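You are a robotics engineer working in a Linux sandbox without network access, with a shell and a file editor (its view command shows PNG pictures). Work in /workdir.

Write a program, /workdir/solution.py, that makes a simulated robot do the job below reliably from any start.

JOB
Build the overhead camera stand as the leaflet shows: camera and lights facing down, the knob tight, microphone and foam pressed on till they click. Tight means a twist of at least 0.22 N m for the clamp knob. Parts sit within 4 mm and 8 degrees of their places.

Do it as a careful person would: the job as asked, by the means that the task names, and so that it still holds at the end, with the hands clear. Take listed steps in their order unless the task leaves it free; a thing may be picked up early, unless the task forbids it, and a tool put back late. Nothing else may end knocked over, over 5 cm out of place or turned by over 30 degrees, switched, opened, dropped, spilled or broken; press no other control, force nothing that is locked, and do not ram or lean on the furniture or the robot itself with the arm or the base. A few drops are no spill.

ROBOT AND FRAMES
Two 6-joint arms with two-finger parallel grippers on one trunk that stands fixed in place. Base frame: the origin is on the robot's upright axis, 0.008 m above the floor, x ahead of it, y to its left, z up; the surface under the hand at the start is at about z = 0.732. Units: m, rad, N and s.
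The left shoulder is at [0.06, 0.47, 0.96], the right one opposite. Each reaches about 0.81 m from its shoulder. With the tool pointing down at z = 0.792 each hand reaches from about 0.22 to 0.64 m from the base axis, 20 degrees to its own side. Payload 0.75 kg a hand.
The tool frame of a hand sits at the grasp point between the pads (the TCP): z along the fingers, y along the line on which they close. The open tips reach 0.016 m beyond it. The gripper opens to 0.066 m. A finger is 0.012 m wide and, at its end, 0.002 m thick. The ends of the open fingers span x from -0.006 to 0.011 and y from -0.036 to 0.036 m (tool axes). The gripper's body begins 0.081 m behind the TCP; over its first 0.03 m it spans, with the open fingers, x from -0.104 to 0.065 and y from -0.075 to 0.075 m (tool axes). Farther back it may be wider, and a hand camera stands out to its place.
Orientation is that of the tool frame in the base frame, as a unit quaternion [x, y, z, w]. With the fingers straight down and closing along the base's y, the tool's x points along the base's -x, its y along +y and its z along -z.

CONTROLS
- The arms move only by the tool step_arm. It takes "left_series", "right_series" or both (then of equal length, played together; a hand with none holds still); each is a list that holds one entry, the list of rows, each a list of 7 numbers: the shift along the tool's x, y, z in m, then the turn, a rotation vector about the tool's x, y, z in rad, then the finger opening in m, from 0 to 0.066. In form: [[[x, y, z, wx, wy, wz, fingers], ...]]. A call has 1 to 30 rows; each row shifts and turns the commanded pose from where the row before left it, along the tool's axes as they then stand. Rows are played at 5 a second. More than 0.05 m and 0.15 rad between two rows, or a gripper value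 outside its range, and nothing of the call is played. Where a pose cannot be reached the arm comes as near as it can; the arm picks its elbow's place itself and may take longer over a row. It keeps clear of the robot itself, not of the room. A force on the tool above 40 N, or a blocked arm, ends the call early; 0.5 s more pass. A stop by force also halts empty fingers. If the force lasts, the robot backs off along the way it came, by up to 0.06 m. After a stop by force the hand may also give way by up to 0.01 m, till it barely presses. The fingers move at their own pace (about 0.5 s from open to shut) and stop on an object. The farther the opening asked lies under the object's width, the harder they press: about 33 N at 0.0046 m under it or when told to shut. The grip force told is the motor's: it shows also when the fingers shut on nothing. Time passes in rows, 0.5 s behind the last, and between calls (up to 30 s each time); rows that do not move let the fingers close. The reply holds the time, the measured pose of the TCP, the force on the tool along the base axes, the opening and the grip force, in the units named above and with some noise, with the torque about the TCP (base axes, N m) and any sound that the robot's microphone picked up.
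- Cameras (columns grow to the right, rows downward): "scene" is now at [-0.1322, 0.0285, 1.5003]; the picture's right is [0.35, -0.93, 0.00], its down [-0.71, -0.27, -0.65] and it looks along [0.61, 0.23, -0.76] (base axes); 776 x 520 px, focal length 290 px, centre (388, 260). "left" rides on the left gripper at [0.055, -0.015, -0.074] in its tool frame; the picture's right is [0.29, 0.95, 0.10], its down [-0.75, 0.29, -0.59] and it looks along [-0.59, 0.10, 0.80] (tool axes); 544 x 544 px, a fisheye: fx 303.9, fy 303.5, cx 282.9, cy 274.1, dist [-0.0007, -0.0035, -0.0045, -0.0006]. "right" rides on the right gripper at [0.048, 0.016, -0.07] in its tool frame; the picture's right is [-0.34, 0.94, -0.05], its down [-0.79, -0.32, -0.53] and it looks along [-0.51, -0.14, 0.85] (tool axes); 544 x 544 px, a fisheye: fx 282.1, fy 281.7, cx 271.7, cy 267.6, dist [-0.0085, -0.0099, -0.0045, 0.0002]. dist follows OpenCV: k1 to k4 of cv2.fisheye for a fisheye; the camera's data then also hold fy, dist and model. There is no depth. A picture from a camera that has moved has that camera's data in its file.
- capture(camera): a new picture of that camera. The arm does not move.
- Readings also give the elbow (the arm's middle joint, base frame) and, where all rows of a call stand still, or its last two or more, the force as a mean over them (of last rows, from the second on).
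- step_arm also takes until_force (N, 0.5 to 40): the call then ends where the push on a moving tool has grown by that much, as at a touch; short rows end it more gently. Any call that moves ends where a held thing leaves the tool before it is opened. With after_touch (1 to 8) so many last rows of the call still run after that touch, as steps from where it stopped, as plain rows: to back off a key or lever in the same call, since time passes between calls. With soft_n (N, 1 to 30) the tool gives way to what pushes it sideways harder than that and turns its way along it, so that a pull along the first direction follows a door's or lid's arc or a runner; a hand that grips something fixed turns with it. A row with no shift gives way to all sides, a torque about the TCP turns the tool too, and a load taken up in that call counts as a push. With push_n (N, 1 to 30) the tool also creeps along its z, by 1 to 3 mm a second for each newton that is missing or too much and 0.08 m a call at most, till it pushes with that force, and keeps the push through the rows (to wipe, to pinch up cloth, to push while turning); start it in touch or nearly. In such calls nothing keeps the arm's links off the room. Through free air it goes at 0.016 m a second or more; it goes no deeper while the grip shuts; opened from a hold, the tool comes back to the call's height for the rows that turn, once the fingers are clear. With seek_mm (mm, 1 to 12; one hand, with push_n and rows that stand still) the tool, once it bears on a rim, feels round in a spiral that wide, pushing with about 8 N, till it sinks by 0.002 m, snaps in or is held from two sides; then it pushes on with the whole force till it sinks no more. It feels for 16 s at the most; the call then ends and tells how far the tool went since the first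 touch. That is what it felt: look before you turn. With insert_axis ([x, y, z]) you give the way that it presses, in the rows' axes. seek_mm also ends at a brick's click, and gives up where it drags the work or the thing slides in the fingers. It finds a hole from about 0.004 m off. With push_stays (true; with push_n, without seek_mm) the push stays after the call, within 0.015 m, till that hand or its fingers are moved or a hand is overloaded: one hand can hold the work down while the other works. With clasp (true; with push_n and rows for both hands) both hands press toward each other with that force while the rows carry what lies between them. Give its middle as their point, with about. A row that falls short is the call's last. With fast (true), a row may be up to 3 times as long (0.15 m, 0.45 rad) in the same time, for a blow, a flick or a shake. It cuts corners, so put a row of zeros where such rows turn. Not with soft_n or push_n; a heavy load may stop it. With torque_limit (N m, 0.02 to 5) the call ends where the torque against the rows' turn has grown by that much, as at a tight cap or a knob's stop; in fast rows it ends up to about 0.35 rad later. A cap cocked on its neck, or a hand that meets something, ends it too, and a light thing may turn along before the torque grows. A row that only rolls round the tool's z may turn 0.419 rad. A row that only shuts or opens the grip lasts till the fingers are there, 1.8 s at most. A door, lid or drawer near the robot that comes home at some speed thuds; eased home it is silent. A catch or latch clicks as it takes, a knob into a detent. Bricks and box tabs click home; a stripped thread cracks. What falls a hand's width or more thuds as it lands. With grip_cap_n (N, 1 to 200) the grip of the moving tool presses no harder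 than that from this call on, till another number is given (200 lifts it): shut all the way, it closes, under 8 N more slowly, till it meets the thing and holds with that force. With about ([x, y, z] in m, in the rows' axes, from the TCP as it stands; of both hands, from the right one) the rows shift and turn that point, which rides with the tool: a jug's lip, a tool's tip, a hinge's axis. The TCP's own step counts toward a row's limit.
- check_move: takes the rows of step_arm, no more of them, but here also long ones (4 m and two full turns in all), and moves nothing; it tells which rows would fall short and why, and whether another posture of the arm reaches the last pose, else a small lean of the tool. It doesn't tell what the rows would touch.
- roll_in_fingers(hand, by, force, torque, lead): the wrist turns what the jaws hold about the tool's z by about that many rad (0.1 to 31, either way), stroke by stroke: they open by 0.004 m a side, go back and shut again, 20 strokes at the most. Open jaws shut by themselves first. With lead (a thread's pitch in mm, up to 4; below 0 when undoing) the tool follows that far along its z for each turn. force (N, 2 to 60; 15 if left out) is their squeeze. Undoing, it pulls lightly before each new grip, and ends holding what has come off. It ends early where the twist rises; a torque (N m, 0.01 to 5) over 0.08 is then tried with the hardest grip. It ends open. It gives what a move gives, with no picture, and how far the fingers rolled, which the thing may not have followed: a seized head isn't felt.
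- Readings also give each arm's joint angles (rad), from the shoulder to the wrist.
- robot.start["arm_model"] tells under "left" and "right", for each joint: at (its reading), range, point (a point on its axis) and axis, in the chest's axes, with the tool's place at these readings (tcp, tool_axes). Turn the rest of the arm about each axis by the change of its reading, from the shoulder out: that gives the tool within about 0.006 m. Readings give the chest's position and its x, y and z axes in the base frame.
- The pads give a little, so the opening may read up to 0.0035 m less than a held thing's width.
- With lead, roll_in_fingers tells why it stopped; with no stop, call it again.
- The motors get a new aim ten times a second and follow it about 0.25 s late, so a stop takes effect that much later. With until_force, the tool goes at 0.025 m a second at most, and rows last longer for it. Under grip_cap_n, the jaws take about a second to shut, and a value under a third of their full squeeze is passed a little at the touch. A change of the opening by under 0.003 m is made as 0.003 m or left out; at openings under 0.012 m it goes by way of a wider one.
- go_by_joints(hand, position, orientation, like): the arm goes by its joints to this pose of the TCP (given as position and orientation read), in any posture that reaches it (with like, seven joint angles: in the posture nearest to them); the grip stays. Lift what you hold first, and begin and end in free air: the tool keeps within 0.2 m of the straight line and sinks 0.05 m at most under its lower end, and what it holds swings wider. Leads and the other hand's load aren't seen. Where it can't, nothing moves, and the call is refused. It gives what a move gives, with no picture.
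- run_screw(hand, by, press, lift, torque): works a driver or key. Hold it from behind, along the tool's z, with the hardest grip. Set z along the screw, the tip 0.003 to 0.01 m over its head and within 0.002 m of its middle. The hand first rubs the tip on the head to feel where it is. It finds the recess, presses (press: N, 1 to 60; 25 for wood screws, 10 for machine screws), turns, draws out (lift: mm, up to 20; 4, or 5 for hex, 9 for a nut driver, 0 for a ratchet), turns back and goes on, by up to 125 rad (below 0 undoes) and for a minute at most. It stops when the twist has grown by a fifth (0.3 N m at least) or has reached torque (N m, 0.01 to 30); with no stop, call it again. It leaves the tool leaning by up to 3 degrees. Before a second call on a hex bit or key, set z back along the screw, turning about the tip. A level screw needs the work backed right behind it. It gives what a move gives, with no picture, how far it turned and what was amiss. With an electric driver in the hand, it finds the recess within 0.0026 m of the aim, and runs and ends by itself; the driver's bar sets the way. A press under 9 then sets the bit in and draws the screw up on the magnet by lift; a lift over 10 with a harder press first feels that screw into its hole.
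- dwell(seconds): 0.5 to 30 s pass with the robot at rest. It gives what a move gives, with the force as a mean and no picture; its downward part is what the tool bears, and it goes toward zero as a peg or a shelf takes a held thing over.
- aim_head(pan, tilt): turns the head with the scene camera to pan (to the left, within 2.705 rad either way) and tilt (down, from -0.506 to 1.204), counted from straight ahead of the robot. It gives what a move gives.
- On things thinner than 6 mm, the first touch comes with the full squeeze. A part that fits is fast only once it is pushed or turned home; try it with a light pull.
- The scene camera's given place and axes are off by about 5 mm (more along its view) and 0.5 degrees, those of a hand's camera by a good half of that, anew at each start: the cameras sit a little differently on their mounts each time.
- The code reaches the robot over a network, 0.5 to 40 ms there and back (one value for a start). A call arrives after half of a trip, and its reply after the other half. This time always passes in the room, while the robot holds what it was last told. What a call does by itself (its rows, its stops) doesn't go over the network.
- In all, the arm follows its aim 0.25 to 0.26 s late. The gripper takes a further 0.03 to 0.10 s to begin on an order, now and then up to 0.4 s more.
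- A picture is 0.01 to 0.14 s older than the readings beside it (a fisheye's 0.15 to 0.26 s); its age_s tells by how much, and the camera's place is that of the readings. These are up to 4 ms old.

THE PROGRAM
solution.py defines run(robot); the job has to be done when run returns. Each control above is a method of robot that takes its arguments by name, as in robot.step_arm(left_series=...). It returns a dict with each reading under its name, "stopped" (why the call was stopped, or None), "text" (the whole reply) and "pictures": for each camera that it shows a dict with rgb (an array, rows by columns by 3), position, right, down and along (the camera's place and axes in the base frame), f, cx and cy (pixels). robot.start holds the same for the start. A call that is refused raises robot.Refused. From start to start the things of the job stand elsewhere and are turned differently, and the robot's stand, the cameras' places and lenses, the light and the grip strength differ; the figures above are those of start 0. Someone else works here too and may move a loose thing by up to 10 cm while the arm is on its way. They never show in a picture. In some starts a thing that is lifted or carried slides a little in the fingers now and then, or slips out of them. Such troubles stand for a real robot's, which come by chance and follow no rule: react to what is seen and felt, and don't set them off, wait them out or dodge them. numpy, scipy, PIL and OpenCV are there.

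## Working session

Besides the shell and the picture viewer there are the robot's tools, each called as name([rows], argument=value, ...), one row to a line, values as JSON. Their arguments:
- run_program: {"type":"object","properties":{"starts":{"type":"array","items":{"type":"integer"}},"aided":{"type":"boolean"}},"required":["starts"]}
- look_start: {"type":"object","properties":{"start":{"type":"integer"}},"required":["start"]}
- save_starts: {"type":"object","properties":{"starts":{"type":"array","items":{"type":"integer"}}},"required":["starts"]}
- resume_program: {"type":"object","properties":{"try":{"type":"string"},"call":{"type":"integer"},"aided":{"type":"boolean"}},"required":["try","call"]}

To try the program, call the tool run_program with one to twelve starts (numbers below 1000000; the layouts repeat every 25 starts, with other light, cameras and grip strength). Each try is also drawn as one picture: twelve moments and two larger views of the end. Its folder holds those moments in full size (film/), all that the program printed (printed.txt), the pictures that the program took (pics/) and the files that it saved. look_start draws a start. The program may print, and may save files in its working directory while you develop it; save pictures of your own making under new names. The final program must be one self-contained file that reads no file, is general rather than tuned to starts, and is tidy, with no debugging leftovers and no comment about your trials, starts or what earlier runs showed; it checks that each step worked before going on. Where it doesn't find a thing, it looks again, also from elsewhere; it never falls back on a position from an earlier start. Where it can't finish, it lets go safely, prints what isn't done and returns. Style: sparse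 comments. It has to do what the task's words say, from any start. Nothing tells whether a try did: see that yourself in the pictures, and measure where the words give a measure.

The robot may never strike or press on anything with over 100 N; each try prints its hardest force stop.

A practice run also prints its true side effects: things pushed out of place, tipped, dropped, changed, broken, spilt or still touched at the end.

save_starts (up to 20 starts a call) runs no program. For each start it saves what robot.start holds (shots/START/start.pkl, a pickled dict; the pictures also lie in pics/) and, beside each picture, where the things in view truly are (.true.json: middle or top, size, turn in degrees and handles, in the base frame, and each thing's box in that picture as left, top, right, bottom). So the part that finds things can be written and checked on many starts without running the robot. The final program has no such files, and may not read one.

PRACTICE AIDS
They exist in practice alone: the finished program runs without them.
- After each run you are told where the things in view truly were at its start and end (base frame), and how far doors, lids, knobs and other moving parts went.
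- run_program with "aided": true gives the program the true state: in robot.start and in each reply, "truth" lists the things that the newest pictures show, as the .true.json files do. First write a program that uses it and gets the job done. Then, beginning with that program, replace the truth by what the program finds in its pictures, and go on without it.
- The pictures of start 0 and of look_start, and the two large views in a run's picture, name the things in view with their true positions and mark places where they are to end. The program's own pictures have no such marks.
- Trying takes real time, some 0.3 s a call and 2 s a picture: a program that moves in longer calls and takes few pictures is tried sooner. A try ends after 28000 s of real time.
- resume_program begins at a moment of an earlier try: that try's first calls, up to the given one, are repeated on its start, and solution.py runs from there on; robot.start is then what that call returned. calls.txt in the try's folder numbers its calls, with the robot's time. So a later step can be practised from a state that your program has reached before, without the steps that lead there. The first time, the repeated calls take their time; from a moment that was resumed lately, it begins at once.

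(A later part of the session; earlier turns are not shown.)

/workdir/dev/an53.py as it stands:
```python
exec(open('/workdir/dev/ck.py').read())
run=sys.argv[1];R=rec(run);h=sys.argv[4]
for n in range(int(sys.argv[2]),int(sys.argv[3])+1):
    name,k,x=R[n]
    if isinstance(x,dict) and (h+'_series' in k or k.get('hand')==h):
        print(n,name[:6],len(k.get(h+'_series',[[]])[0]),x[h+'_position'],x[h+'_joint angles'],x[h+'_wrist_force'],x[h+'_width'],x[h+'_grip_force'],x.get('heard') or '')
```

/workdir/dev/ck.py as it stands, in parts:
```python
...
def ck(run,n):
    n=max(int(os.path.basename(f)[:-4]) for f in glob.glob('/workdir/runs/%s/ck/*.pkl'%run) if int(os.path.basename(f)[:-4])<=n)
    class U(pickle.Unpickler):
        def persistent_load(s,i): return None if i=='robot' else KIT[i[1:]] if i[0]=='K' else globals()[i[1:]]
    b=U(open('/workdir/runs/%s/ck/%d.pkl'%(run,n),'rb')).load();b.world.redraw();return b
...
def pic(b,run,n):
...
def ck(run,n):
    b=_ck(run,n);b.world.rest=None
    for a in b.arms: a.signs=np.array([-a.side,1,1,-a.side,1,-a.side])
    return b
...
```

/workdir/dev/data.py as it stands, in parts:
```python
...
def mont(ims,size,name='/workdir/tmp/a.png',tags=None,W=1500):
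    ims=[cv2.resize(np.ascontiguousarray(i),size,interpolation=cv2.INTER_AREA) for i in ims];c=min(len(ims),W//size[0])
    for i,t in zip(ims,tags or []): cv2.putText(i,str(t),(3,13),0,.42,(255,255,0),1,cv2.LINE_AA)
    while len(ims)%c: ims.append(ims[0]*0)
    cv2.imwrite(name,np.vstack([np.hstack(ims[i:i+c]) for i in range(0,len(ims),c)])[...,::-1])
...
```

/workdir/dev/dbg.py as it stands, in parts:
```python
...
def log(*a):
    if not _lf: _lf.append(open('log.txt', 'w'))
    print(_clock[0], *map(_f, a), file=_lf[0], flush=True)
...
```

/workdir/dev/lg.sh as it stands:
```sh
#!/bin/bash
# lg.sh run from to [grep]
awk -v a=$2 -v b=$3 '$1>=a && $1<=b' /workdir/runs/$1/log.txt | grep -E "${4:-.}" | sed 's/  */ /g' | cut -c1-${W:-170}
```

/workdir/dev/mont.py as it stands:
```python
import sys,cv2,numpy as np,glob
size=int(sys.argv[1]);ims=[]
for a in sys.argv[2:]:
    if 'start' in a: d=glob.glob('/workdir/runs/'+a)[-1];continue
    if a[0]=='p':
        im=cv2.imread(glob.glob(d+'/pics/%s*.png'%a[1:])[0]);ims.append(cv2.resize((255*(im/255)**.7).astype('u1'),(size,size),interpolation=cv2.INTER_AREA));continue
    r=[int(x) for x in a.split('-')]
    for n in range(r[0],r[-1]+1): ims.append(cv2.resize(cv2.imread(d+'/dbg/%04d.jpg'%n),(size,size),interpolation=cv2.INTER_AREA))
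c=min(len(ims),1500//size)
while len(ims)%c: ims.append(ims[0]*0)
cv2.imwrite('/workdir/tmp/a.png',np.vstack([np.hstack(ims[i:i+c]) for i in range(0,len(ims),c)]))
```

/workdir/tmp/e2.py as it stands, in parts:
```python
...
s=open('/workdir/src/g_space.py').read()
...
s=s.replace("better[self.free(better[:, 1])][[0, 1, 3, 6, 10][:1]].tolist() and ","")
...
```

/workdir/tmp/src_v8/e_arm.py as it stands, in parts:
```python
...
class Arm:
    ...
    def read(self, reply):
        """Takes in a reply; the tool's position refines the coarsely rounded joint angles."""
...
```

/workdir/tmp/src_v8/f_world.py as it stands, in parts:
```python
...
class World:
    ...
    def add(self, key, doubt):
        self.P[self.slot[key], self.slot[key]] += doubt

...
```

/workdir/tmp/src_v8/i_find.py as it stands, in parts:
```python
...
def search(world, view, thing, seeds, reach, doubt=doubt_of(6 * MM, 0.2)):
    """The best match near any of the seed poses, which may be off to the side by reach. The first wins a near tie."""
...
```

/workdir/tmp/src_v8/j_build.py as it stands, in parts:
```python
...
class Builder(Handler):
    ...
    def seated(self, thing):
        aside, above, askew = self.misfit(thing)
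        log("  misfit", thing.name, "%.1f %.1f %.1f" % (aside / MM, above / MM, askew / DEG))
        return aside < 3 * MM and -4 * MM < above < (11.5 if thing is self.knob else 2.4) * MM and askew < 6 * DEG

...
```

```bash
cd /workdir && cat src/g_space.py
```

```text
# ---------------------------------------------------------------- free space

@functools.lru_cache(64)
def hand_balls(opening):
    """Balls that cover the hand, as rows of centre and radius in the tool's frame."""
    finger = []
    for z in (15.6, 11, 5, -2, -10, -19, -30):
        u = (16 - z) / 46
        finger += [(x, y, z, 0.4 + 1.5 * u) for x in np.linspace(-1.3 - 16 * u, 8.4 + 9 * u, 3)
                   for y in (0.4 + 4 * u, 1.6 + 20 * u)]
    finger += [(x, 14, z, 15) for x in (-12, 2, 17) for z in (-46, -66)]
    balls = [(x, k * (y + opening / MM / 2), z, r) for x, y, z, r in finger for k in (-1, 1)]
    balls += [(x, y, -95, 20) for x in (-10, 10) for y in range(-63, 64, 21)]
    balls += [(x, y, z, r) for x, z, r in ((53, -76, 18), (33, -88, 16), (-87, -113, 27), (-52, -125, 24))
              for y in (-12, 12)]
    balls += [(0, 0, -130, 31), (0, 0, -165, 36), (0, 0, -200, 38)]
    return np.array(balls) * MM


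def load_balls(thing, local):
    points = thing.shape.edges[:, :3]
    points = points[np.unique((points / 0.008).round(), axis=0, return_index=True)[1]]
    return np.c_[apply(local, points), np.full(len(points), 2 * MM)]


LEVERS = np.array([3, 3, 3, 1, 1, 0.7])
LIFTS = np.array([(0, -a, b, 0, (a - b) / 2, 0) for a, b in ((0.12, 0), (0.25, 0), (0.3, 0.3), (0.45, 0.15), (0.75, 0.4))])


class Space:
    """What one arm has to keep clear of just now."""

    def __init__(self, world, arm, leave_out=(), alone=False):
        self.arm, self.floor, self.board = arm, world.table_height, world.board
        self.groups = [(t.middle, t.shape.radius, t.solids) for t in world.things
                       if t.known and not t.rides_on(arm) and t not in leave_out]
        self.groups.append((np.zeros(3), 9, world.room))
        for other in world.arms:
            for q in [other.q, *other.intent] if other is not arm and not alone else ():
                frames = other.frames(q)
                load = placed(other.held.shape.solids, frames[-1] @ other.held.local) if other.held else []
                self.groups.append((frames[3][:3, 3], 0.36, arm_solids(other, q) + load))

    def clearance(self, centres, radii, worth=1):
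        points = centres.reshape(-1, 3)
        room = np.minimum(points[:, 2] - self.floor, 0.1)
        for middle, radius, solids in self.groups:
            near = np.flatnonzero(((points - middle) ** 2).sum(1) < (radius + 0.065) ** 2)
            for some in np.array_split(near, 1 + len(near) // 8000) if len(near) else ():
                room[some] = np.minimum(room[some], -depth_in(solids, points[some]))
        return ((room.reshape(centres.shape[:-1]) - radii) * worth).min(-1)

    def around_hand(self, T, opening):
        """The hand's clearance, that of its bulky parts counting for less."""
        balls = hand_balls(opening)
        return self.clearance(apply(T, balls[:, :3]), balls[:, 3], np.where(balls[:, 3] > 0.01, 0.3, 1))

    def around_forearm(self, q):
        return self.clearance(apply(self.arm.frames(q)[2], np.outer(np.linspace(0.05, 0.27, 6), Z)), 0.038)

    def around_arm(self, q):
        """The clearance of the hand, its load and the forearm in each posture."""
        arm, balls = self.arm, hand_balls(self.arm.width)
        if arm.held:
            balls = np.vstack([balls, load_balls(arm.held, arm.held.local)])
        return np.minimum(self.clearance(apply(arm.frames(q)[-1], balls[:, :3]), balls[:, 3]), self.around_forearm(q))

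    def lookouts(self, point, distance, elevation=55 * DEG, bearing=None, across=np.zeros(3)):
        """Postures from which the hand's camera sees a point, the best first; across is a line of sight to avoid."""
        arm = self.arm
        outward = heading(point - arm.shoulder[:3, 3])
        far, high, side, roll, lean = (a.ravel() for a in np.meshgrid(
            distance * np.array([1, 1.25, 1.6, 2.1]), np.arange(10, 86, 15) * DEG, np.arange(-80, 81, 20) * DEG,
            np.array([0, -50, 50, -100, 100, -150, 150]) * DEG, np.array([12, 24]) * DEG))
        T = turn(2, outward + side) @ turn(1, high - np.pi / 2) @ DOWN
        eyes = point - far[:, None] * T[:, :3, 2]
        T = T @ turn(2, roll) @ turn(1, lean)
        T = moved(T, eyes - apply(T, arm.mount[:3, 3]))
        q = arm.postures(T)
        cost = 4 * np.log(far / distance) + ((high - elevation) / 0.4) ** 2 + 3 * (unit(point - eyes) @ across) ** 2
        cost += (side / 1.5) ** 2 if bearing is None else (wrap(outward + side - bearing) / 0.4) ** 2
        cost = (cost[:, None] + 0.5 * strain(q) + 0.35 * abs(q - arm.q).max(-1)).ravel()
        order = np.argsort(cost)[:np.isfinite(cost).sum()]
        solids = [s for middle, radius, group in self.groups for s in group if depth_in([s], point[None])[0] < -0.02]
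        for some in np.array_split(order, 1 + len(order) // 30) if len(order) else ():
            postures = q.reshape(-1, 6)[some]
            yield from postures[(self.around_arm(postures) > 0.025) & ~hidden(solids, point, eyes[some // 2], 4 * MM)]


class Route:
    """Joint postures that lead an arm to a goal through free space."""

    def __init__(self, space, goal):
        self.space, self.arm, self.ends = space, space.arm, np.array([space.arm.q, goal])
        self.room_at_ends, self.margin = space.around_arm(self.ends), None

    def stops(self):
        for self.margin in (0.028, 0.011, 0.0045):
            if (way := self.shortest()) is not None:
                return self.eased(way) if self.arm.held else way
        raise Trouble(f"no free way for the {self.arm.name} arm")

    def free(self, q):
        """Which of the postures keep the margin; near the ends less will do."""
        least = np.minimum(0.65 * self.room_at_ends, self.room_at_ends - 4e-5 / self.margin)
        away = np.maximum(norm((q[:, None] - self.ends) * LEVERS, axis=2) - 0.25, 0)
        return self.space.around_arm(q) > np.minimum((least + 1.5 * self.margin * away).min(1), self.margin)

    def open_between(self, a, b):
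        return self.free(np.linspace(a, b, 2 + int(norm((b - a) * LEVERS) / 0.08))).all()

    def waypoints(self):
        arm = self.arm
        for q in self.ends:
            T = arm.frames(q)[-1]
            backed = [arm.joints(moved(T, up * Z - back * T[:3, 2]), q)
                      for back, up in ((0.04, 0), (0.09, 0), (0.15, 0), (0, 0.04), (0, 0.1), (0.05, 0.05),
                                       (0.08, 0.08 * T[2, 2]), (0.16, 0.12 * T[2, 2]))]
            yield from backed + [p + lift for p in (q, backed[1]) for lift in LIFTS]
            for far, up in ((0.04, 0.002), (0.08, 0.01), (0.12, 0.04), (0.12, 0.15)) if self.margin < 0.02 or arm.held else ():
                yield from (arm.joints(moved(T, far * side + up * Z), q) for side in spins(12)[:, :3, 0])
        for between in np.linspace(*self.ends, 5)[1:-1]:
            yield from [*between + LIFTS, np.r_[arm.home[:3], between[3:]]]

    def shortest(self):
        stops = np.clip(list(self.waypoints()), LOWEST + 0.05, HIGHEST - 0.05)
        stops = np.vstack([self.ends, stops[self.free(stops)]])
        costs = norm((stops[:, None] - stops) * LEVERS, axis=2)
        if self.arm.held:
            costs = np.array([self.risk(np.stack(np.broadcast_arrays(start, stops), 1)) for start in stops])
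        queue, reached = [(0, 0, [0])], set()
        while queue:
            _, gone, way = heapq.heappop(queue)
            if way[-1] in reached or len(way) > 1 and not self.open_between(*stops[way[-2:]]):
                continue
            if way[-1] == 1:
                return stops[way]
            reached.add(way[-1])
            for i, cost in enumerate(gone + 0.3 + costs[way[-1]]):
                heapq.heappush(queue, (cost + costs[i, 1], cost, way + [i]))
        return None

    def risk(self, ways):
        """The ways' lengths, weighted by the harm of a fall: worse from higher up, near the table's edge and far out."""
        held, legs = self.arm.held, np.diff(ways, axis=1)
        T = self.arm.frames(ways[:, :-1] + np.linspace(0.125, 0.875, 4).reshape(4, 1, 1, 1) * legs)[-1]
        point = apply(T, apply(held.local, held.shape.middle))
        _, y, z = np.moveaxis(apply(inv(self.space.board.pose), point), -1, 0)
        leeway = np.maximum([y + 0.2, 0.78 - norm((abs(point) - abs(self.arm.shoulder[:3, 3]))[..., :2], axis=-1)], 0)
        height = np.maximum(z, 0.07)
        harm = height * (6 + 120 * np.exp(-leeway / (0.6 * height)).sum(0))
        return (norm(legs * LEVERS, axis=2) * (1 + harm.mean(0))).sum(1)

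    def eased(self, way):
        """Bends the way so that the load travels low and well over the table."""
        chance, self.margin = np.random.default_rng(0), max(self.margin, 0.02)
        counts = 1 + (norm(np.diff(way, axis=0) * LEVERS, axis=1) / 0.9).astype(int)
        way = np.vstack([np.linspace(a, b, n, endpoint=False) for a, b, n in zip(way, way[1:], counts)] + [way[-1]])
        for spread, i in itertools.product(np.geomspace(0.4, 0.1, 8), range(1, len(way) - 1)):
            options = np.tile(way[i - 1:i + 2], (100, 1, 1))
            options[1:, 1] += spread * (chance.normal(size=(99, 6)) / LEVERS * chance.random((99, 1))
                                        + chance.random((99, 2)) @ (way[[i - 1, i + 1]] - way[i]))
            risks = self.risk(options)
            risks[((options[:, 1] < LOWEST + 0.04) | (options[:, 1] > HIGHEST - 0.04)).any(1)] = np.inf
            better = options[np.argsort(risks)[:(risks < risks[0]).sum() + 1]]
            for a, b, c in better[self.free(better[:, 1])][:12:2]:
                if self.open_between(a, b) and self.open_between(b, c):
                    way[i] = b
                    break
        return way
```

```bash
cd /workdir && W=210 dev/lg.sh 035_start93 1044 1090 | cut -c1-150 | head -90; python3 dev/mont.py 500 035_start93 1054 1055 1061 1062 1071 1072; grep -n "^10[4-7]" runs/035_start93/calls.txt | cut -c1-100 | tail -32
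```

```text
1044 see 698 l second light track ok 0.84 n100 s0 [-0.7 0.3 0.4 3.2 4.4 -0.0]
1044 in hand vs plan [0.2 0.3 0.6 1.3 1.1 8.6]
1044 plan second light ((left [0.420 0.226 0.896] lean 1 w 39 0.3))
1048 see 699 l second light track ok 0.78 n101 s0 [0.1 -0.1 0.3 -7.2 4.6 -0.0]
1048 see 700 l base track ok 0.85 n301 s0 [0.0 0.3 0.2 0.0 0.6 1.3]
1048 see 701 l post track ok 0.67 n11 s0 [-0.3 0.1 0.3 -0.8 -1.2 -3.3]
1048 see 702 l yoke track ok 0.74 n123 s0 [-0.2 -0.3 -0.1 0.2 -1.2 -1.5]
1048 see 703 l boom track ok 0.60 n59 s1 [0.2 -0.3 0.5 -0.3 1.5 1.7]
1048 see 704 l camera track ok 0.62 n70 s1 [-0.0 0.1 -0.0 0.2 -1.8 9.8]
1055 see 705 l second light track ok 0.74 n101 s0 [0.1 0.0 0.2 -1.6 -0.2 -0.0]
1055 see 706 l base track ok 0.86 n333 s0 [0.3 -0.2 0.2 -0.2 0.2 -0.2]
1055 see 707 l post track BAD 0.51 n9 s0 [-0.2 0.0 0.3 -0.3 -0.6 -3.0]
1055 see 708 l yoke track ok 0.74 n100 s1 [-0.2 -0.1 0.2 -2.6 -3.2 -1.1]
1055 see 709 l boom track ok 0.69 n46 s0 [-0.0 0.1 0.1 0.4 1.8 3.0]
1055 see 710 l camera track ok 0.43 n41 s0 [-0.1 0.1 0.0 -1.1 -1.2 2.8]
1056 see 711 r base track ok 0.84 n774 s0 [-0.0 -0.6 -0.1 -1.4 -0.1 -1.2]
1056 see 712 r post track ok 0.91 n34 s0 [0.1 -0.3 0.3 0.0 0.2 0.4]
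1056 see 713 r yoke track ok 0.60 n176 s1 [-0.1 -0.2 -0.0 3.1 -1.4 0.2]
1056 see 714 r boom track ok 0.67 n150 s2 [-0.2 -0.4 0.3 2.2 -0.0 -2.4]
1056 see 715 r washer track ok 0.55 n34 s0 [0.1 -0.3 0.2 -1.9 -1.1 -0.8]
1056 see 716 r knob track ok 0.68 n165 s1 [0.3 -0.1 -0.2 -3.3 4.4 -1.9]
1056 see 717 r battery track ok 0.67 n41 s0 [-0.2 -0.3 0.2 0.8 -1.7 -2.9]
1056 see 718 r first light track ok 0.66 n101 s2 [0.3 -0.3 0.0 0.2 5.3 0.4]
1056 see 719 r weight track ok 0.71 n19 s0 [0.0 -0.3 0.0 -0.1 0.4 -0.1]
1056 see 720 r camera track ok 0.53 n227 s1 [0.0 0.1 0.3 -1.2 -1.2 1.4]
1056 see 721 r second light track ok 0.73 n104 s1 [0.0 -0.2 0.3 -3.3 0.1 -0.1]
1065 l over 9.2 [0.000 0.000 0.000] [0.5 -0.3 0.2 -3.1 -5.4 0.8] F [-2.0 1.6 -1.8] w 36.2 
1066 l h 7.0 [-1.6 0.9 -1.4 0.5 2.9 -1.1] F [-0.4 0.3 2.7] w 36.2 
1067 l h 5.0 [-1.4 0.9 -3.0 4.7 6.3 2.8] F [0.5 -0.5 5.6] w 36.2 
1069 EVENT thud, thud, thud None
1071 see 722 l second light track ok 0.73 n101 s0 [-0.1 0.0 0.0 6.0 1.6 -0.0]
1071 see 723 l base track ok 0.86 n346 s0 [-0.3 -0.2 0.2 -0.1 0.2 -1.4]
1071 see 724 l post track ok 0.58 n13 s0 [-0.2 0.0 0.2 -0.3 -0.6 -3.8]
1071 see 725 l yoke track ok 0.74 n100 s1 [-0.0 -0.4 0.0 -0.9 -1.8 -2.2]
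1071 see 726 l boom track ok 0.66 n66 s0 [-0.1 0.0 0.2 0.1 0.5 0.9]
1071 see 727 l camera track ok 0.43 n46 s8 [-0.5 -0.0 -0.0 0.2 -9.1 3.5]
1072 see 728 r base track ok 0.84 n771 s2 [0.4 -0.3 0.3 -0.3 -0.4 0.9]
1072 see 729 r post track ok 0.88 n35 s0 [0.1 -0.3 0.3 0.2 0.1 1.7]
1072 see 730 r yoke track ok 0.61 n174 s1 [0.1 -0.2 0.1 2.4 -1.1 0.5]
1072 see 731 r boom track ok 0.70 n153 s0 [-0.1 -0.2 0.1 1.2 -1.4 1.2]
1072 see 732 r washer track ok 0.59 n33 s0 [0.0 -0.3 0.0 -2.4 -0.1 -0.3]
1072 see 733 r knob track ok 0.68 n166 s0 [0.1 -0.2 -0.0 -2.1 1.9 -1.9]
1072 see 734 r battery track ok 0.75 n41 s0 [-0.1 -0.3 0.2 0.9 -1.5 -0.0]
1072 see 735 r first light track BAD 0.11 n101 s1 [-0.1 -0.2 0.4 -2.1 -5.0 0.2]
1072 see 736 r weight track ok 0.58 n20 s1 [0.3 -0.4 -0.1 0.0 1.3 -1.3]
1072 see 737 r camera track ok 0.55 n226 s0 [-0.1 -0.1 0.1 0.5 2.4 -0.0]
1072 see 738 r second light track ok 0.69 n103 s1 [0.1 -0.2 0.5 -2.5 -0.0 -0.1]
1073 l over 9.2 [0.000 0.000 0.000] [0.1 0.2 0.2 -0.0 -2.4 -4.6] F [-0.300 -0.200 0.200] w 36.2 
1074 l h 6.9 [-0.7 0.8 -0.4 2.6 2.9 0.2] F [-0.1 -0.3 1.3] w 36.2 
1075 l h 4.9 [-0.6 0.4 -0.4 2.4 3.1 -0.3] F [-0.300 -0.500 0.800] w 36.2 
1077 see 739 l second light track ok 0.74 n101 s0 [-0.0 0.0 -0.1 1.9 -1.0 -0.0]
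1077 see 740 l base track ok 0.86 n340 s1 [-0.0 0.2 0.2 0.1 -0.1 -0.6]
1077 see 741 l post track ok 0.54 n11 s0 [-0.0 -0.1 0.2 0.0 0.1 0.5]
1077 see 742 l yoke track ok 0.69 n95 s2 [-0.1 -0.0 0.3 -1.6 -1.0 -1.3]
1077 see 743 l boom track ok 0.56 n43 s1 [-0.2 -0.0 0.1 0.7 0.2 1.1]
1077 see 744 l camera track BAD 0.14 n21 s0 [-0.0 0.0 0.1 0.0 0.0 0.5]
1077 entered 0.7 5.0 0.4
1078 l h 1.0 [-0.4 0.8 -0.4 3.4 6.2 -0.2] F [0.600 -0.700 0.900] w 36.2 
1079 l h -1.6 [-0.2 0.0 -1.8 1.8 6.0 -0.5] F [-0.2 0.3 3.2] w 36.2 
1080 l h -3.6 [0.0 0.0 -3.5 2.3 5.1 -1.0] F [-1.0 1.1 8.1] w 36.2 
1082 see 745 l second light track ok 0.73 n86 s0 [-0.2 -0.1 -0.2 -4.0 4.4 -0.0]
1082 see 746 l base track ok 0.85 n343 s4 [0.4 0.0 0.3 -0.1 -0.6 0.3]
1082 see 747 l post track BAD 0.22 n10 s0 [-0.1 -0.0 0.2 0.0 0.0 -2.6]
1082 see 748 l yoke track ok 0.52 n92 s17 [-0.7 -0.2 0.2 -0.7 -2.0 1.0]
1082 see 749 l boom track ok 0.50 n42 s3 [-0.2 -0.0 0.1 0.3 -0.5 -0.7]
1082 see 750 l camera track BAD 0.06 n13 s0 [-0.0 0.0 0.1 0.0 0.1 -0.5]
1082 entered 0.3 -0.3 0.3
1087 see 751 l base track ok 0.84 n287 s0 [-0.0 0.0 0.2 -0.4 -0.0 -0.7]
1087 see 752 l post track ok 0.62 n15 s1 [-0.4 0.1 0.3 -0.6 -1.5 0.5]
1087 see 753 l yoke track ok 0.76 n132 s1 [-0.2 -0.3 -0.1 1.8 -2.5 -0.7]
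1087 see 754 l boom track ok 0.58 n69 s6 [-0.3 0.1 -0.5 0.5 1.4 9.7]
1087 see 755 l camera track ok 0.64 n94 s20 [-0.8 -0.9 0.9 0.3 -7.9 -4.7]
1087 see 756 l second light track ok 0.74 n114 s0 [0.8 0.5 0.4 6.6 2.6 0.0]
1088 see 757 r base track ok 0.84 n774 s0 [0.1 -0.5 0.3 0.0 0.0 1.2]
1088 see 758 r post track ok 0.91 n34 s0 [-0.1 -0.3 0.2 -0.0 -0.5 -0.3]
1088 see 759 r yoke track ok 0.59 n153 s0 [0.1 0.0 0.3 -2.6 0.1 -0.7]
1088 see 760 r boom track ok 0.72 n152 s1 [-0.5 -0.2 0.1 1.0 -3.9 -6.0]
1088 see 761 r washer track ok 0.63 n32 s0 [-0.1 -0.3 -0.1 -1.5 -4.5 0.4]
1088 see 762 r knob track ok 0.66 n166 s0 [-0.1 -0.1 0.0 -2.3 0.7 -6.3]
1088 see 763 r battery track ok 0.76 n41 s0 [-0.1 -0.2 0.2 1.0 -1.8 -0.9]
1088 see 764 r first light track BAD 0.11 n103 s1 [-0.3 -0.2 0.5 -2.6 -9.6 -1.2]
1088 see 765 r weight track ok 0.72 n20 s0 [-0.0 -0.3 -0.1 -0.1 0.8 0.2]
1088 see 766 r camera track ok 0.59 n226 s0 [0.1 -0.2 0.1 0.6 1.4 -6.2]
1088 see 767 r second light track ok 0.71 n108 s2 [-0.6 -0.1 -0.4 -1.7 -2.1 -3.2]
1088 misfit second light 0.6 -0.1 0.3
1088 misfit second light 0.6 -0.1 0.3
1048:1048 1669.3 s capture
1049:1049 1670.8 s step_arm
1050:1050 1672.2 s step_arm
1051:1051 1677.8 s step_arm
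1052:1052 1678.5 s go_by_joints
1053:1053 1679.7 s step_arm
1054:1054 1680.7 s dwell
1055:1055 1680.8 s capture
1056:1056 1681.2 s capture
1057:1057 1682.6 s step_arm
1058:1058 1683.6 s step_arm
1059:1059 1684.5 s step_arm
1060:1060 1685.5 s step_arm
1061:1061 1686.4 s step_arm
1062:1062 1687.4 s step_arm
1063:1063 1688.3 s step_arm
1064:1064 1689.2 s step_arm
1065:1065 1690.2 s step_arm
1066:1066 1691.3 s step_arm
1067:1067 1692.5 s step_arm
1068:1068 1693.6 s step_arm
1069:1069 1694.8 s step_arm
1070:1070 1695.8 s dwell
1071:1071 1695.8 s capture
1072:1072 1696.3 s capture
1073:1073 1697.7 s step_arm
1074:1074 1698.8 s step_arm
1075:1075 1700.0 s step_arm
1076:1076 1701.0 s dwell
1077:1077 1701.1 s capture
1078:1078 1702.5 s step_arm
1079:1079 1703.6 s step_arm
```

View /workdir/tmp/a.png

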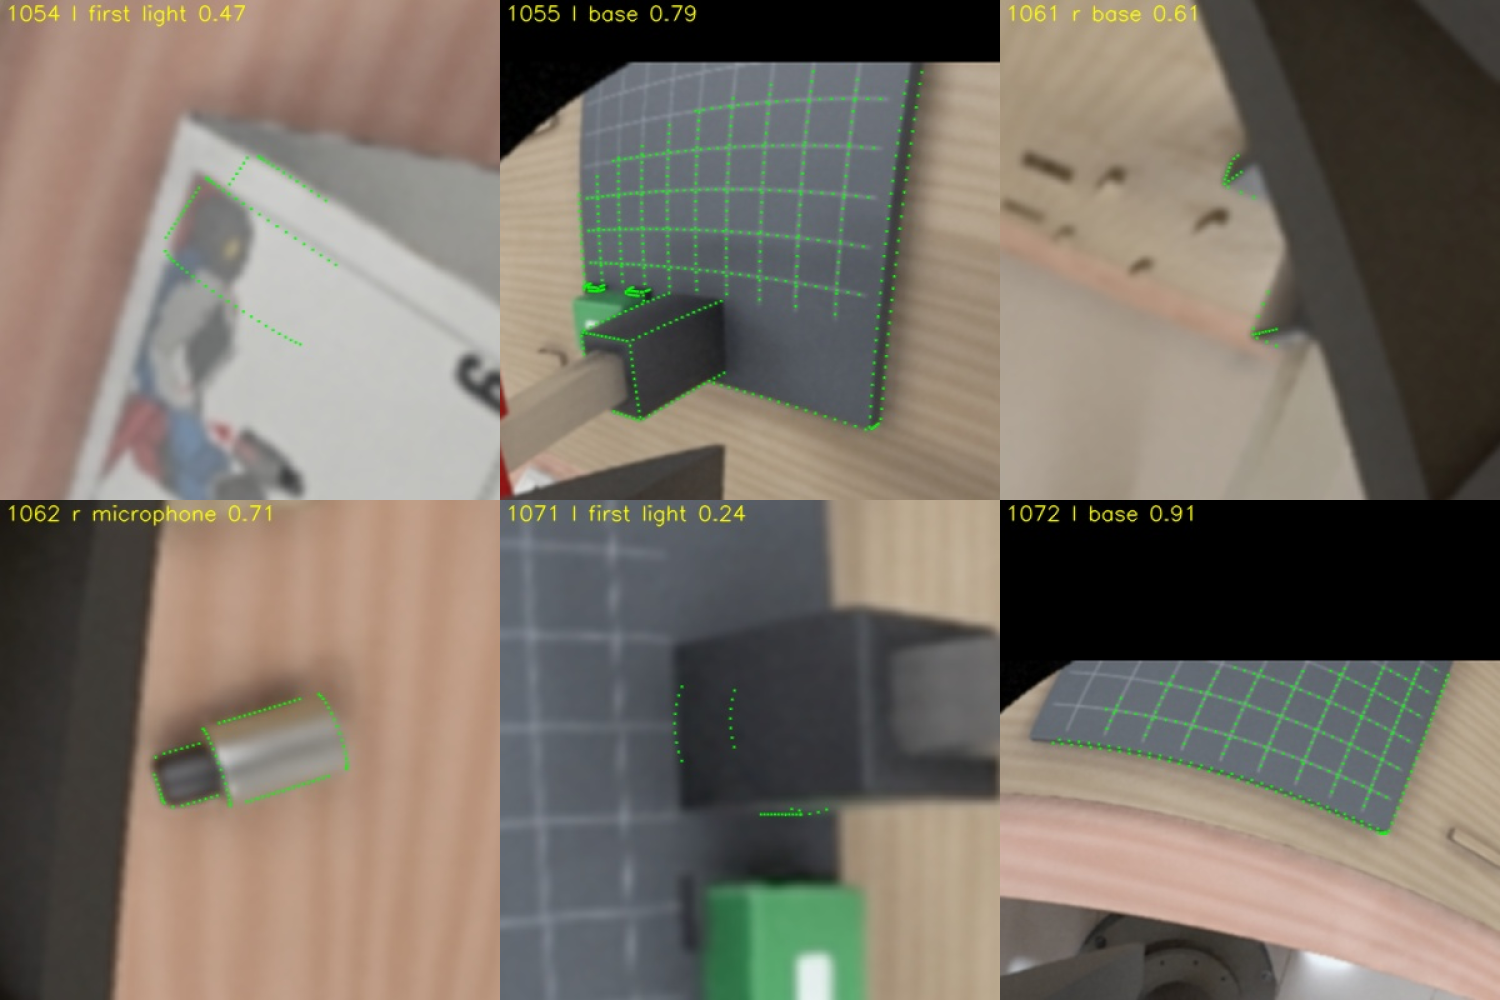

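```bash
cd /workdir && cat > dev/pics.py <<'E'
exec(open('/workdir/dev/ck.py').read())
run=sys.argv[2];S=int(sys.argv[1]);N=list(map(int,sys.argv[3:]));b=ck(run,N[0])
mont([(255*(pic(b,run,n).rgb/255.)**.75).astype('u1') for n in N],(S,S),tags=N)
E
python3 dev/pics.py 500 035_start93 1019 1056 1072; tail -30 runs/035_start93/printed.txt | cut -c1-200 | tail -5; ls runs/035_start93
```

```text
Stopped: the first light isn't mounted: it can't be found.
Not done: first light, microphone, foam.
calls.txt
ck
dbg
film
film.png
log.txt
pics
printed.txt
rec.pkl
solution.py
```

View /workdir/tmp/a.png

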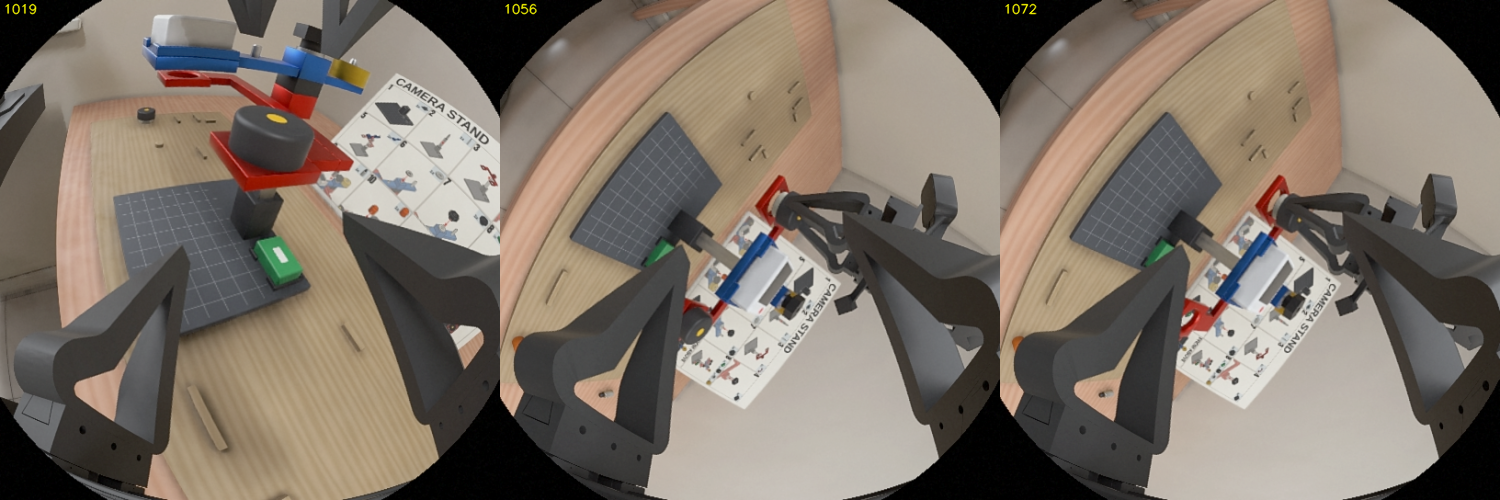

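```bash
cd /workdir && cat > dev/an66.py <<'E'
import glob,re,sys
for f in sorted(glob.glob('/workdir/runs/0[123]*/log.txt')):
    L=open(f).read().split('\n');cur=None;seated=set();last=[];ev=[]
    for l in L:
        m=re.search(r'===== (.*?) t ',l)
        if m: cur=m.group(1);seated.discard(cur)
        m=re.search(r'misfit (\w+ light|camera|weight|battery) (\S+) (\S+) (\S+)',l)
        if m and float(m.group(2))<3 and abs(float(m.group(3)))<2.5: seated.add(m.group(1))
        if re.search(r' [lr] (h|press|over|closed|at part) ',re.sub(' +',' ',l)) or 'EVENT' in l: last.append(re.sub(' +',' ',l)[:110])
        m=re.search(r'(\w+ light) +track +BAD +(0\.[01]\d) +n(\d+)',l)
        if m and m.group(1) in seated and int(m.group(3))>60:
            n=int(re.search(r'\d+',l).group());rest='\n'.join(L[L.index(l):])
            nxt=re.search(m.group(1)+r' +track +ok|===== '+m.group(1),rest)
            if nxt and '=====' in nxt.group() or not nxt:
                print(f.split('/')[3],n,m.group(1),'during',cur);print('     '+'\n     '.join(last[-5:]));seated.discard(m.group(1))
E
python3 dev/an66.py
```

```text
021_start70 1216 second light during camera
     1182 r h -3.7 [-0.0 -1.3 -5.0 -3.2 7.7 -8.3] F [0.6 1.2 -1.7] w 36.7 
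     1183 r h -6.2 [-1.7 -2.4 -6.1 -14.1 9.5 0.3] F [2.6 1.0 4.3] w 36.7 
     1186 EVENT thud, thud, thud, thud None
     1209 r at part [-0.1 0.2 -0.4 6.5 1.8 -0.2] F [-2.1 -1.1 0.8] w 53.6 
     1210 r closed 39.19 F [-2.7 -1.0 0.8] w 38.8 
032_start106 1947 second light during microphone
     1935 EVENT thud, thud None
     1935 l press 6 [1.0 -1.2 40.2] F [2.2 -2.8 10.6] w 15.8 thud, thud
     1936 l press 10 [1.8 -1.8 33.8] F [-0.3 -0.9 11.7] w 15.5 
     1937 l press 14 [2.9 -2.3 29.3] F [0.0 -2.0 14.5] w 15.5 
     1938 l press 18 [4.8 -5.4 30.0] F [2.6 -3.3 16.0] w 15.8 
032_start106 1953 first light during microphone
     1935 EVENT thud, thud None
     1935 l press 6 [1.0 -1.2 40.2] F [2.2 -2.8 10.6] w 15.8 thud, thud
     1936 l press 10 [1.8 -1.8 33.8] F [-0.3 -0.9 11.7] w 15.5 
     1937 l press 14 [2.9 -2.3 29.3] F [0.0 -2.0 14.5] w 15.5 
     1938 l press 18 [4.8 -5.4 30.0] F [2.6 -3.3 16.0] w 15.8 
035_start93 1072 first light during second light
     1041 l closed 38.53 F [-1.8 -0.2 2.8] w 36.2 
     1065 l over 9.2 [0.000 0.000 0.000] [0.5 -0.3 0.2 -3.1 -5.4 0.8] F [-2.0 1.6 -1.8] w 36.2 
     1066 l h 7.0 [-1.6 0.9 -1.4 0.5 2.9 -1.1] F [-0.4 0.3 2.7] w 36.2 
     1067 l h 5.0 [-1.4 0.9 -3.0 4.7 6.3 2.8] F [0.5 -0.5 5.6] w 36.2 
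     1069 EVENT thud, thud, thud None
```

```bash
cd /workdir && cat src/e_arm.py; python3 dev/an53.py 035_start93 1056 1076 left | cut -c1-220
```

```text
# ---------------------------------------------------------------- arms

AXES = (2, 1, 1, 2, 1, 2)
LINKS = np.array([(0, 0, 0), (0, 0, 0), (0.05955, 0, 0.3), (0, 0, 0.3), (0, 0, 0), (0, 0, 0), (0, 0, 0.1998)])
LOWEST = np.array([-3.04, -1.8, 0.42, -3.04, -1.8, -3.04])
HIGHEST = np.array([3.04, 1.2, 3.0, 3.04, 2.17, 3.04])
DOWN = pose(np.diag([-1.0, 1, -1]))
WIDEST = 0.066
PINCH = np.array([3.5, 0, 12]) * MM
JERKINESS = np.array([1.0, 1.3, 2.2, 0.9, 1.3, 1.2]) * 1e-3
STIFFNESS = np.array([100, 300, 230, 30, 50, 30])
PLAY = np.array([(0, 6), (0, 0), (9, 7.5), (0, 2.7), (3, 2.3), (0, 4)]) * 1e-3     # each joint's sag and dead band
PLAY_PER_REACH = np.outer(np.arange(6) == 1, [0.045, 0.027])


def chain(root, q):
    """The frames of the six joints and of the tool."""
    frames = [root]
    for j, axis in enumerate(AXES):
        frames.append(frames[-1] @ moved(turn(axis, q[..., j]), LINKS[j]))
    return frames[1:] + [frames[-1] @ pose(p=LINKS[6])]


def twists(frames, point):
    """How each joint shifts a point of the hand and turns it, in the base's axes."""
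    return np.array([np.r_[np.cross(F[:3, a], point - F[:3, 3]), F[:3, a]] for F, a in zip(frames, AXES)]).T


def solve_chain(T):
    """Joint angles for tool poses given from the shoulder: [..., wrist bent down or up, joint]."""
    upper, fore, kink = norm(LINKS[2]), norm(LINKS[3]), np.arctan2(LINKS[2, 0], LINKS[2, 2])
    wrist = apply(T, -LINKS[6])
    cosine = ((wrist ** 2).sum(-1) - upper ** 2 - fore ** 2) / (2 * upper * fore)
    bend = np.arccos(np.clip(cosine, -1, 1))
    q0, q2 = heading(wrist), bend + kink
    q1 = (np.arctan2(norm(wrist[..., :2], axis=-1), wrist[..., 2]) - kink
          - np.arctan2(fore * np.sin(bend), upper + fore * np.cos(bend)))
    M = turn(1, -q1 - q2) @ turn(2, -q0) @ T
    q = np.stack([q0, q1, q2, heading(M[..., 2]), np.arccos(np.clip(M[..., 2, 2], -1, 1)),
                  np.arctan2(M[..., 2, 1], -M[..., 2, 0])], -1)
    return np.stack([q, wrap(q * [1, 1, 1, 1, -1, 1] + [0, 0, 0, np.pi, 0, np.pi])], -2)


def strain(q):
    """How awkward a posture is; infinite where the arm can't work in it."""
    room = np.minimum(q - LOWEST, HIGHEST - q).min(-1)
    cost = (np.maximum(0.9 - q[..., 2], 0) / 0.3) ** 2 + (np.maximum(0.55 - abs(q[..., 4]), 0) / 0.2) ** 2
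    cost = cost + (np.maximum(0.2 - room, 0) / 0.12) ** 2 + (q[..., 3] / 2.2) ** 4
    return np.where((room > 0.04) & (abs(q[..., 4]) > 0.18), cost, np.inf)


class Arm:
    def __init__(self, robot, name, side):
        self.robot, self.name, self.side = robot, name, side
        self.shoulder, self.signs = pose(p=[0.06, 0.47 * side, 0.96]), np.array([-side, 1, 1, -side, 1, -side])
        self.home = np.array([-0.1 * side, -0.45, 1.85, 0, 1.5, 0])
        self.held, self.grasp, self.intent, self.white = None, None, [], np.ones(3)
        self.read(robot.start)
        self.command, self.opening = self.q.copy(), WIDEST
        self.mount = inv(self.rated(self.q)) @ camera_pose(robot.start["pictures"][name])
        self.offsets, self.root, self.slack = np.zeros(6), self.shoulder, np.eye(4)
        self.own_play, self.play_doubt = PLAY.copy(), np.tile(np.diag([3e-3, 1.5e-3]) ** 2, (6, 1, 1))

    def read(self, reply):
        """Takes in a reply; the tool's position refines the coarsely rounded joint angles."""
        q = np.delete(reply[self.name + "_joint angles"], 2) * self.signs
        frames = chain(self.shoulder, q)
        J = twists(frames, frames[-1][:3, 3])[:3]
        self.q = q + J.T @ np.linalg.solve(J @ J.T + 0.04 * np.eye(3), reply[self.name + "_position"] - frames[-1][:3, 3])
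        self.width, self.force = reply[self.name + "_width"], np.array(reply[self.name + "_wrist_force"])
        self.torque, self.reply = np.array(reply[self.name + "_ft_torque"]), reply
        if self.held and any(sound in str(reply.get("heard")) for sound in ("snap", "click")):
            self.held.clicked = True

    def play(self, q):
        return (self.own_play + PLAY_PER_REACH * norm(chain(np.eye(4), q)[3][:2, 3])).T

    def rated(self, q):
        return chain(self.shoulder, q)[-1]

    def frames(self, q):
        frames = chain(self.root, q + self.offsets)
        return frames[:-1] + [frames[-1] @ self.slack]

    @property
    def pose(self):
        return self.frames(self.q)[-1]

    @property
    def pinch(self):
        return apply(self.pose, PINCH)

    def eye(self, q):
        return self.frames(q)[-1] @ self.mount

    def postures(self, T):
        return solve_chain(inv(self.root) @ T @ inv(self.slack)) - self.offsets

    def joints(self, T, near):
        both = self.postures(T)
        both = near + wrap(both - near)
        return both[abs(both - near).sum(1).argmin()]

    def line(self, q, T, pitch=0.01):
        """The joint angles along the straight way from posture q to pose T."""
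        start = self.frames(q)[-1]
        d = gap(start, T)
        count = int(np.ceil(max(norm(d[:3]) / pitch, norm(d[3:]) / min(0.1, 8 * pitch), 1e-3)))
        path = [q]
        for k in range(count):
            path.append(self.joints(start @ step(d * (k + 1) / count), path[-1]))

    def send(self, commands, opening=None, **options):
        self.opening = self.opening if opening is None else float(np.clip(opening, 0, WIDEST))
        run_up = np.linspace(self.command, commands[0], 2 + int(abs(commands[0] - self.command).sum() / 0.07))
        commands = np.vstack([run_up[1:-1], commands])
        poses = self.rated(np.vstack([self.command, commands]))
        rows = [gap(A, B).tolist() + [self.opening] for A, B in zip(poses, poses[1:])]
        for first in range(0, len(rows), 30):
            try:
                self.read(self.robot.step_arm(**{self.name + "_series": [rows[first:first + 30]]}, **options))
            except self.robot.Refused as refusal:
                raise Trouble(f"the {self.name} arm's move was refused: {refusal}") from refusal
            self.command = commands[:first + 30][-1].copy()
            remarks = [remark for remark in ("out of reach", "leant on something") if remark in self.reply["text"]]
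            if reason := self.reply["stopped"] or ", ".join(remarks):
                self.resync()
                raise Trouble(f"the {self.name} arm stopped: {reason}")

    def resync(self):
        """Gives the arm a known aim that holds it where it is without straining."""
        self.command = self.q - self.play(self.q)[0]
        T = self.rated(self.command)
        like = np.insert(self.command * self.signs, 2, 0)
        try:
            self.read(self.robot.go_by_joints(hand=self.name, position=T[:3, 3].tolist(), like=like.tolist(),
                                              orientation=Rotation.from_matrix(T[:3, :3]).as_quat().tolist()))
        except self.robot.Refused:
            self.play_doubt[:, 0, 0] += 0.01 ** 2

    def set_fingers(self, opening, force=200):
        self.send(np.array([self.command] * 2), opening, grip_cap_n=force)

    def travel(self, stops, speed=1.0):
        """Moves briskly through joint postures."""
        sag, band = self.play(stops[-1])
        stops = np.vstack([self.command, np.array(stops) - sag])
        stops[1:] += np.clip(np.diff(stops, axis=0), -band, band)
        fine = np.vstack([np.linspace(a, b, 40, endpoint=False) for a, b in zip(stops, stops[1:])] + [stops[-1]])
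        T = self.rated(fine)
        D = inv(T[:-1]) @ T[1:]
        effort = np.max([norm(D[:, :3, 3], axis=1) / 0.045, norm(rotvec(D[:, :3, :3]), axis=1) / 0.14,
                         abs(np.diff(fine, axis=0)).max(1) / 0.2], 0)
        to_corner = abs(np.cumsum(effort)[:, None] - np.cumsum(effort)[39::40]).min(1)
        along = np.r_[0, np.cumsum(effort * (1 + 2 * np.exp(-to_corner / 0.6)) / speed + 1e-9)]
        count = int(along[-1] + 3)
        pace = np.minimum(1, np.minimum(np.arange(count) / 2 + 0.5, np.arange(count)[::-1] / 3 + 1 / 6))
        marks = np.cumsum(pace) / pace.sum() * along[-1]
        self.play_doubt[:, 0, 0] = np.maximum(self.play_doubt[:, 0, 0], 2.5e-3 ** 2)
        self.own_play += 0.2 * (PLAY - self.own_play)
        self.send(np.array([np.interp(marks, along, joint) for joint in fine.T]).T)
        self.resync()

    def follow(self, path, free=True, **options):
        """Plays a slow joint path, leading each joint by its friction. In free air the friction is learned."""
        if (path[1:] < LOWEST - 0.01).any() or (path[1:] > HIGHEST + 0.01).any():
            raise Trouble(f"the {self.name} arm can't reach there")
        before, ways = self.q, []
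        for k in range(len(path) - 1):
            ahead = path[k + 1:] - path[k]
            first = ahead[(abs(ahead) > 7e-4).argmax(0), range(6)]
            ways.append(np.where(abs(first) > 7e-4, np.sign(first), ways[-1] if ways else 0))
        ways = np.array([0.8 * ways[0]] + ways)
        sag, band = self.play(path[-1])
        self.send(path - sag + ways * band, **options)
        for j in np.flatnonzero(ways[-1] * free):
            way, stuck = ways[-1, j], abs(self.q[j] - before[j]) < 7e-4
            P, h = self.play_doubt[j], np.array([1, -way])
            P[0, 0] += (1.2e-3 if stuck else 0.7e-3) ** 2
            gain = P @ h / (h @ P @ h + JERKINESS[j] ** 2)
            self.own_play[j] += gain * np.clip(self.q[j] - path[-1, j] - stuck * way * 5e-4, -0.012, 0.012)
            P -= np.outer(gain, h @ P)

    def glide(self, T, speed=0.05, free=True):
        path = self.line(self.q, T, speed / 5)
        self.follow(np.vstack([path[:-1], 0.25 * path[-2] + 0.75 * path[-1], path[-1]]), free)

    def relax(self):
        self.follow(np.array([self.q, self.q]), free=False)

    def push(self, point, force):
        """Loads the soft joints so that a point of the hand presses with about this force and no other."""
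        sag, band = self.play(self.q)
        lead = twists(self.frames(self.q), point)[:3].T @ force / STIFFNESS
        self.send(np.linspace(self.command, self.q - sag + lead + np.clip(3 * lead, -band, band), 4)[1:])

    def error(self, T, point):
        """The shift of a point of the hand and the turn that would bring the tool to T, in the base's axes."""
        now = self.pose
        return np.r_[apply(T, point) - apply(now, point), rotvec(T[:3, :3] @ now[:3, :3].T)]

    def settle(self, T, point, across, up, twist, tries=8):
        """Nudges the fewest and finest joints that bring a point of the hand within the tolerances."""
        weight = 1 / np.array([across, across, up, twist, twist, twist])
        for _ in range(tries):
            error = self.error(T, point) * weight
            if max(norm(error[:2]), abs(error[2]), norm(error[3:])) < 1 or self.force[2] > 9:
                return self.force[2] <= 9
            J = twists(self.frames(self.q), apply(self.pose, point)) * weight[:, None]
            choices = []
            for used in list(itertools.product((0, 1), repeat=6))[1:]:
                A = J * used
                dq = np.linalg.solve(A.T @ A + np.eye(6) / 0.05 ** 2, A.T @ error)
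                dq = np.sign(dq) * np.maximum(abs(dq), 1e-3) * used
                choices.append((((error - J @ dq) ** 2).sum() + ((A * JERKINESS) ** 2).sum(), dq))
            dq = min(choices, key=lambda choice: choice[0])[1]
            self.follow(np.linspace(self.q, self.q + dq, 2 + int(abs(dq).max() / 0.015)))
        return False
1057 step_a 3 [0.4227, 0.229, 0.9376] [0.593, 0.298, 0.0, 1.585, -0.016, 1.234, 2.117] [4.3, -2.9, -0.4] 0.0362 27.1 
1058 step_a 2 [0.4233, 0.2297, 0.9357] [0.593, 0.302, 0.0, 1.585, -0.021, 1.232, 2.122] [-2.0, 1.6, -0.5] 0.0362 26.8 
1059 step_a 2 [0.4225, 0.2294, 0.9363] [0.593, 0.3, 0.0, 1.585, -0.017, 1.236, 2.124] [2.3, -0.7, -1.7] 0.0362 27.0 
1060 step_a 2 [0.4234, 0.2287, 0.9364] [0.593, 0.3, 0.0, 1.585, -0.017, 1.23, 2.124] [0.7, -1.1, 0.3] 0.0362 26.9 
1061 step_a 2 [0.422, 0.2298, 0.9365] [0.593, 0.3, 0.0, 1.585, -0.017, 1.237, 2.121] [-1.9, -0.2, -1.0] 0.0362 26.8 
1062 step_a 2 [0.4223, 0.2297, 0.9365] [0.593, 0.3, 0.0, 1.585, -0.017, 1.237, 2.121] [0.5, -0.1, -0.8] 0.0362 27.1 
1063 step_a 2 [0.4224, 0.2296, 0.9365] [0.593, 0.3, 0.0, 1.585, -0.017, 1.236, 2.115] [-1.9, 1.1, -0.7] 0.0362 27.3 
1064 step_a 2 [0.4224, 0.2296, 0.9365] [0.593, 0.3, 0.0, 1.585, -0.017, 1.236, 2.117] [-1.6, 1.0, -1.7] 0.0362 27.3 
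1065 step_a 2 [0.4224, 0.2296, 0.9365] [0.593, 0.3, 0.0, 1.585, -0.017, 1.236, 2.119] [-2.0, 1.6, -1.8] 0.0362 27.1 
1066 step_a 3 [0.4243, 0.2285, 0.9339] [0.593, 0.304, 0.0, 1.588, -0.019, 1.22, 2.122] [-0.4, 0.3, 2.7] 0.0362 27.2 
1067 step_a 3 [0.424, 0.2287, 0.9335] [0.593, 0.3, 0.0, 1.595, -0.017, 1.211, 2.117] [0.5, -0.5, 5.6] 0.0362 26.8 
1068 step_a 3 [0.4242, 0.2289, 0.9386] [0.592, 0.291, 0.0, 1.59, -0.017, 1.22, 2.115] [-0.3, 0.5, -2.8] 0.0362 27.2 
1069 step_a 3 [0.4243, 0.2285, 0.9384] [0.592, 0.293, 0.0, 1.588, -0.016, 1.222, 2.115] [-2.6, 2.5, -0.1] 0.0362 26.8 thud, thud, thud
1073 step_a 3 [0.4228, 0.2298, 0.9357] [0.59, 0.298, 0.0, 1.592, -0.009, 1.227, 2.114] [-0.3, -0.2, 0.2] 0.0362 26.9 
1074 step_a 3 [0.4235, 0.2292, 0.932] [0.59, 0.3, 0.0, 1.6, -0.01, 1.21, 2.11] [-0.1, -0.3, 1.3] 0.0362 27.5 
1075 step_a 3 [0.4234, 0.2297, 0.9301] [0.59, 0.302, 0.0, 1.604, -0.01, 1.203, 2.11] [-0.3, -0.5, 0.8] 0.0362 27.4 
```

```bash
cd /workdir && cat > dev/an67.py <<'E'
import glob,re,sys,numpy as np,collections
D=collections.defaultdict(list)
for f in sorted(glob.glob('/workdir/runs/03[1-9]*/log.txt')):
    L=[re.sub(' +',' ',l) for l in open(f).read().split('\n') if ' see ' not in l];cur=None
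    for i,l in enumerate(L):
        m=re.search(r'===== (.*?) t ',l)
        if m: cur=m.group(1).replace('first ','').replace('second ','')
        m=re.search(r' over (\S+)',l)
        if m:
            hs=[];j=i+1
            while j<len(L) and re.search(r' [lr] h |EVENT',L[j]):
                if 'EVENT' not in L[j]: hs.append([np.array(x.split(),float) for x in re.findall(r'\[(.*?)\]',L[j])])
                j+=1
            if hs: D[cur].append((np.hypot(*hs[0][0][:2]),hs[0][0][2],'entered' in L[j],max(h[1][2] for h in hs)))
for k,v in D.items():
    v=np.array(v);print('%-11s n %3d ok %.2f  drift med %.2f'%(k,len(v),v[:,2].mean(),np.median(v[:,0])),' by drift:',' '.join('%d/%d'%(v[s,2].sum(),s.sum()) for a,b in((0,.5),(.5,1),(1,1.5),(1.5,2),(2,9)) for s in[(v[:,0]>=a)&(v[:,0]<b)]))
E
python3 dev/an67.py
```

```text
post        n  43 ok 0.81  drift med 0.91  by drift: 7/7 16/16 4/5 6/9 2/6
yoke        n  71 ok 1.00  drift med 1.02  by drift: 16/16 18/18 24/24 10/10 3/3
spacer      n  72 ok 1.00  drift med 0.74  by drift: 21/21 28/28 11/11 7/7 5/5
boom        n  70 ok 0.99  drift med 0.83  by drift: 17/17 24/24 18/19 8/8 2/2
washer      n  47 ok 0.83  drift med 0.86  by drift: 11/11 17/19 10/11 1/5 0/1
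knob        n  41 ok 0.85  drift med 0.64  by drift: 13/13 15/16 4/4 2/5 1/3
battery     n  60 ok 0.62  drift med 1.03  by drift: 9/12 15/17 11/18 2/8 0/5
weight      n  39 ok 0.90  drift med 1.00  by drift: 3/3 15/16 12/14 5/6 0/0
camera      n  35 ok 0.94  drift med 0.85  by drift: 9/9 10/10 8/8 6/8 0/0
light       n  74 ok 0.91  drift med 0.91  by drift: 13/13 28/30 14/17 12/14 0/0
microphone  n  30 ok 1.00  drift med 0.67  by drift: 9/9 16/16 2/2 2/2 1/1
foam        n  30 ok 1.00  drift med 0.72  by drift: 8/8 12/12 5/5 5/5 0/0
```

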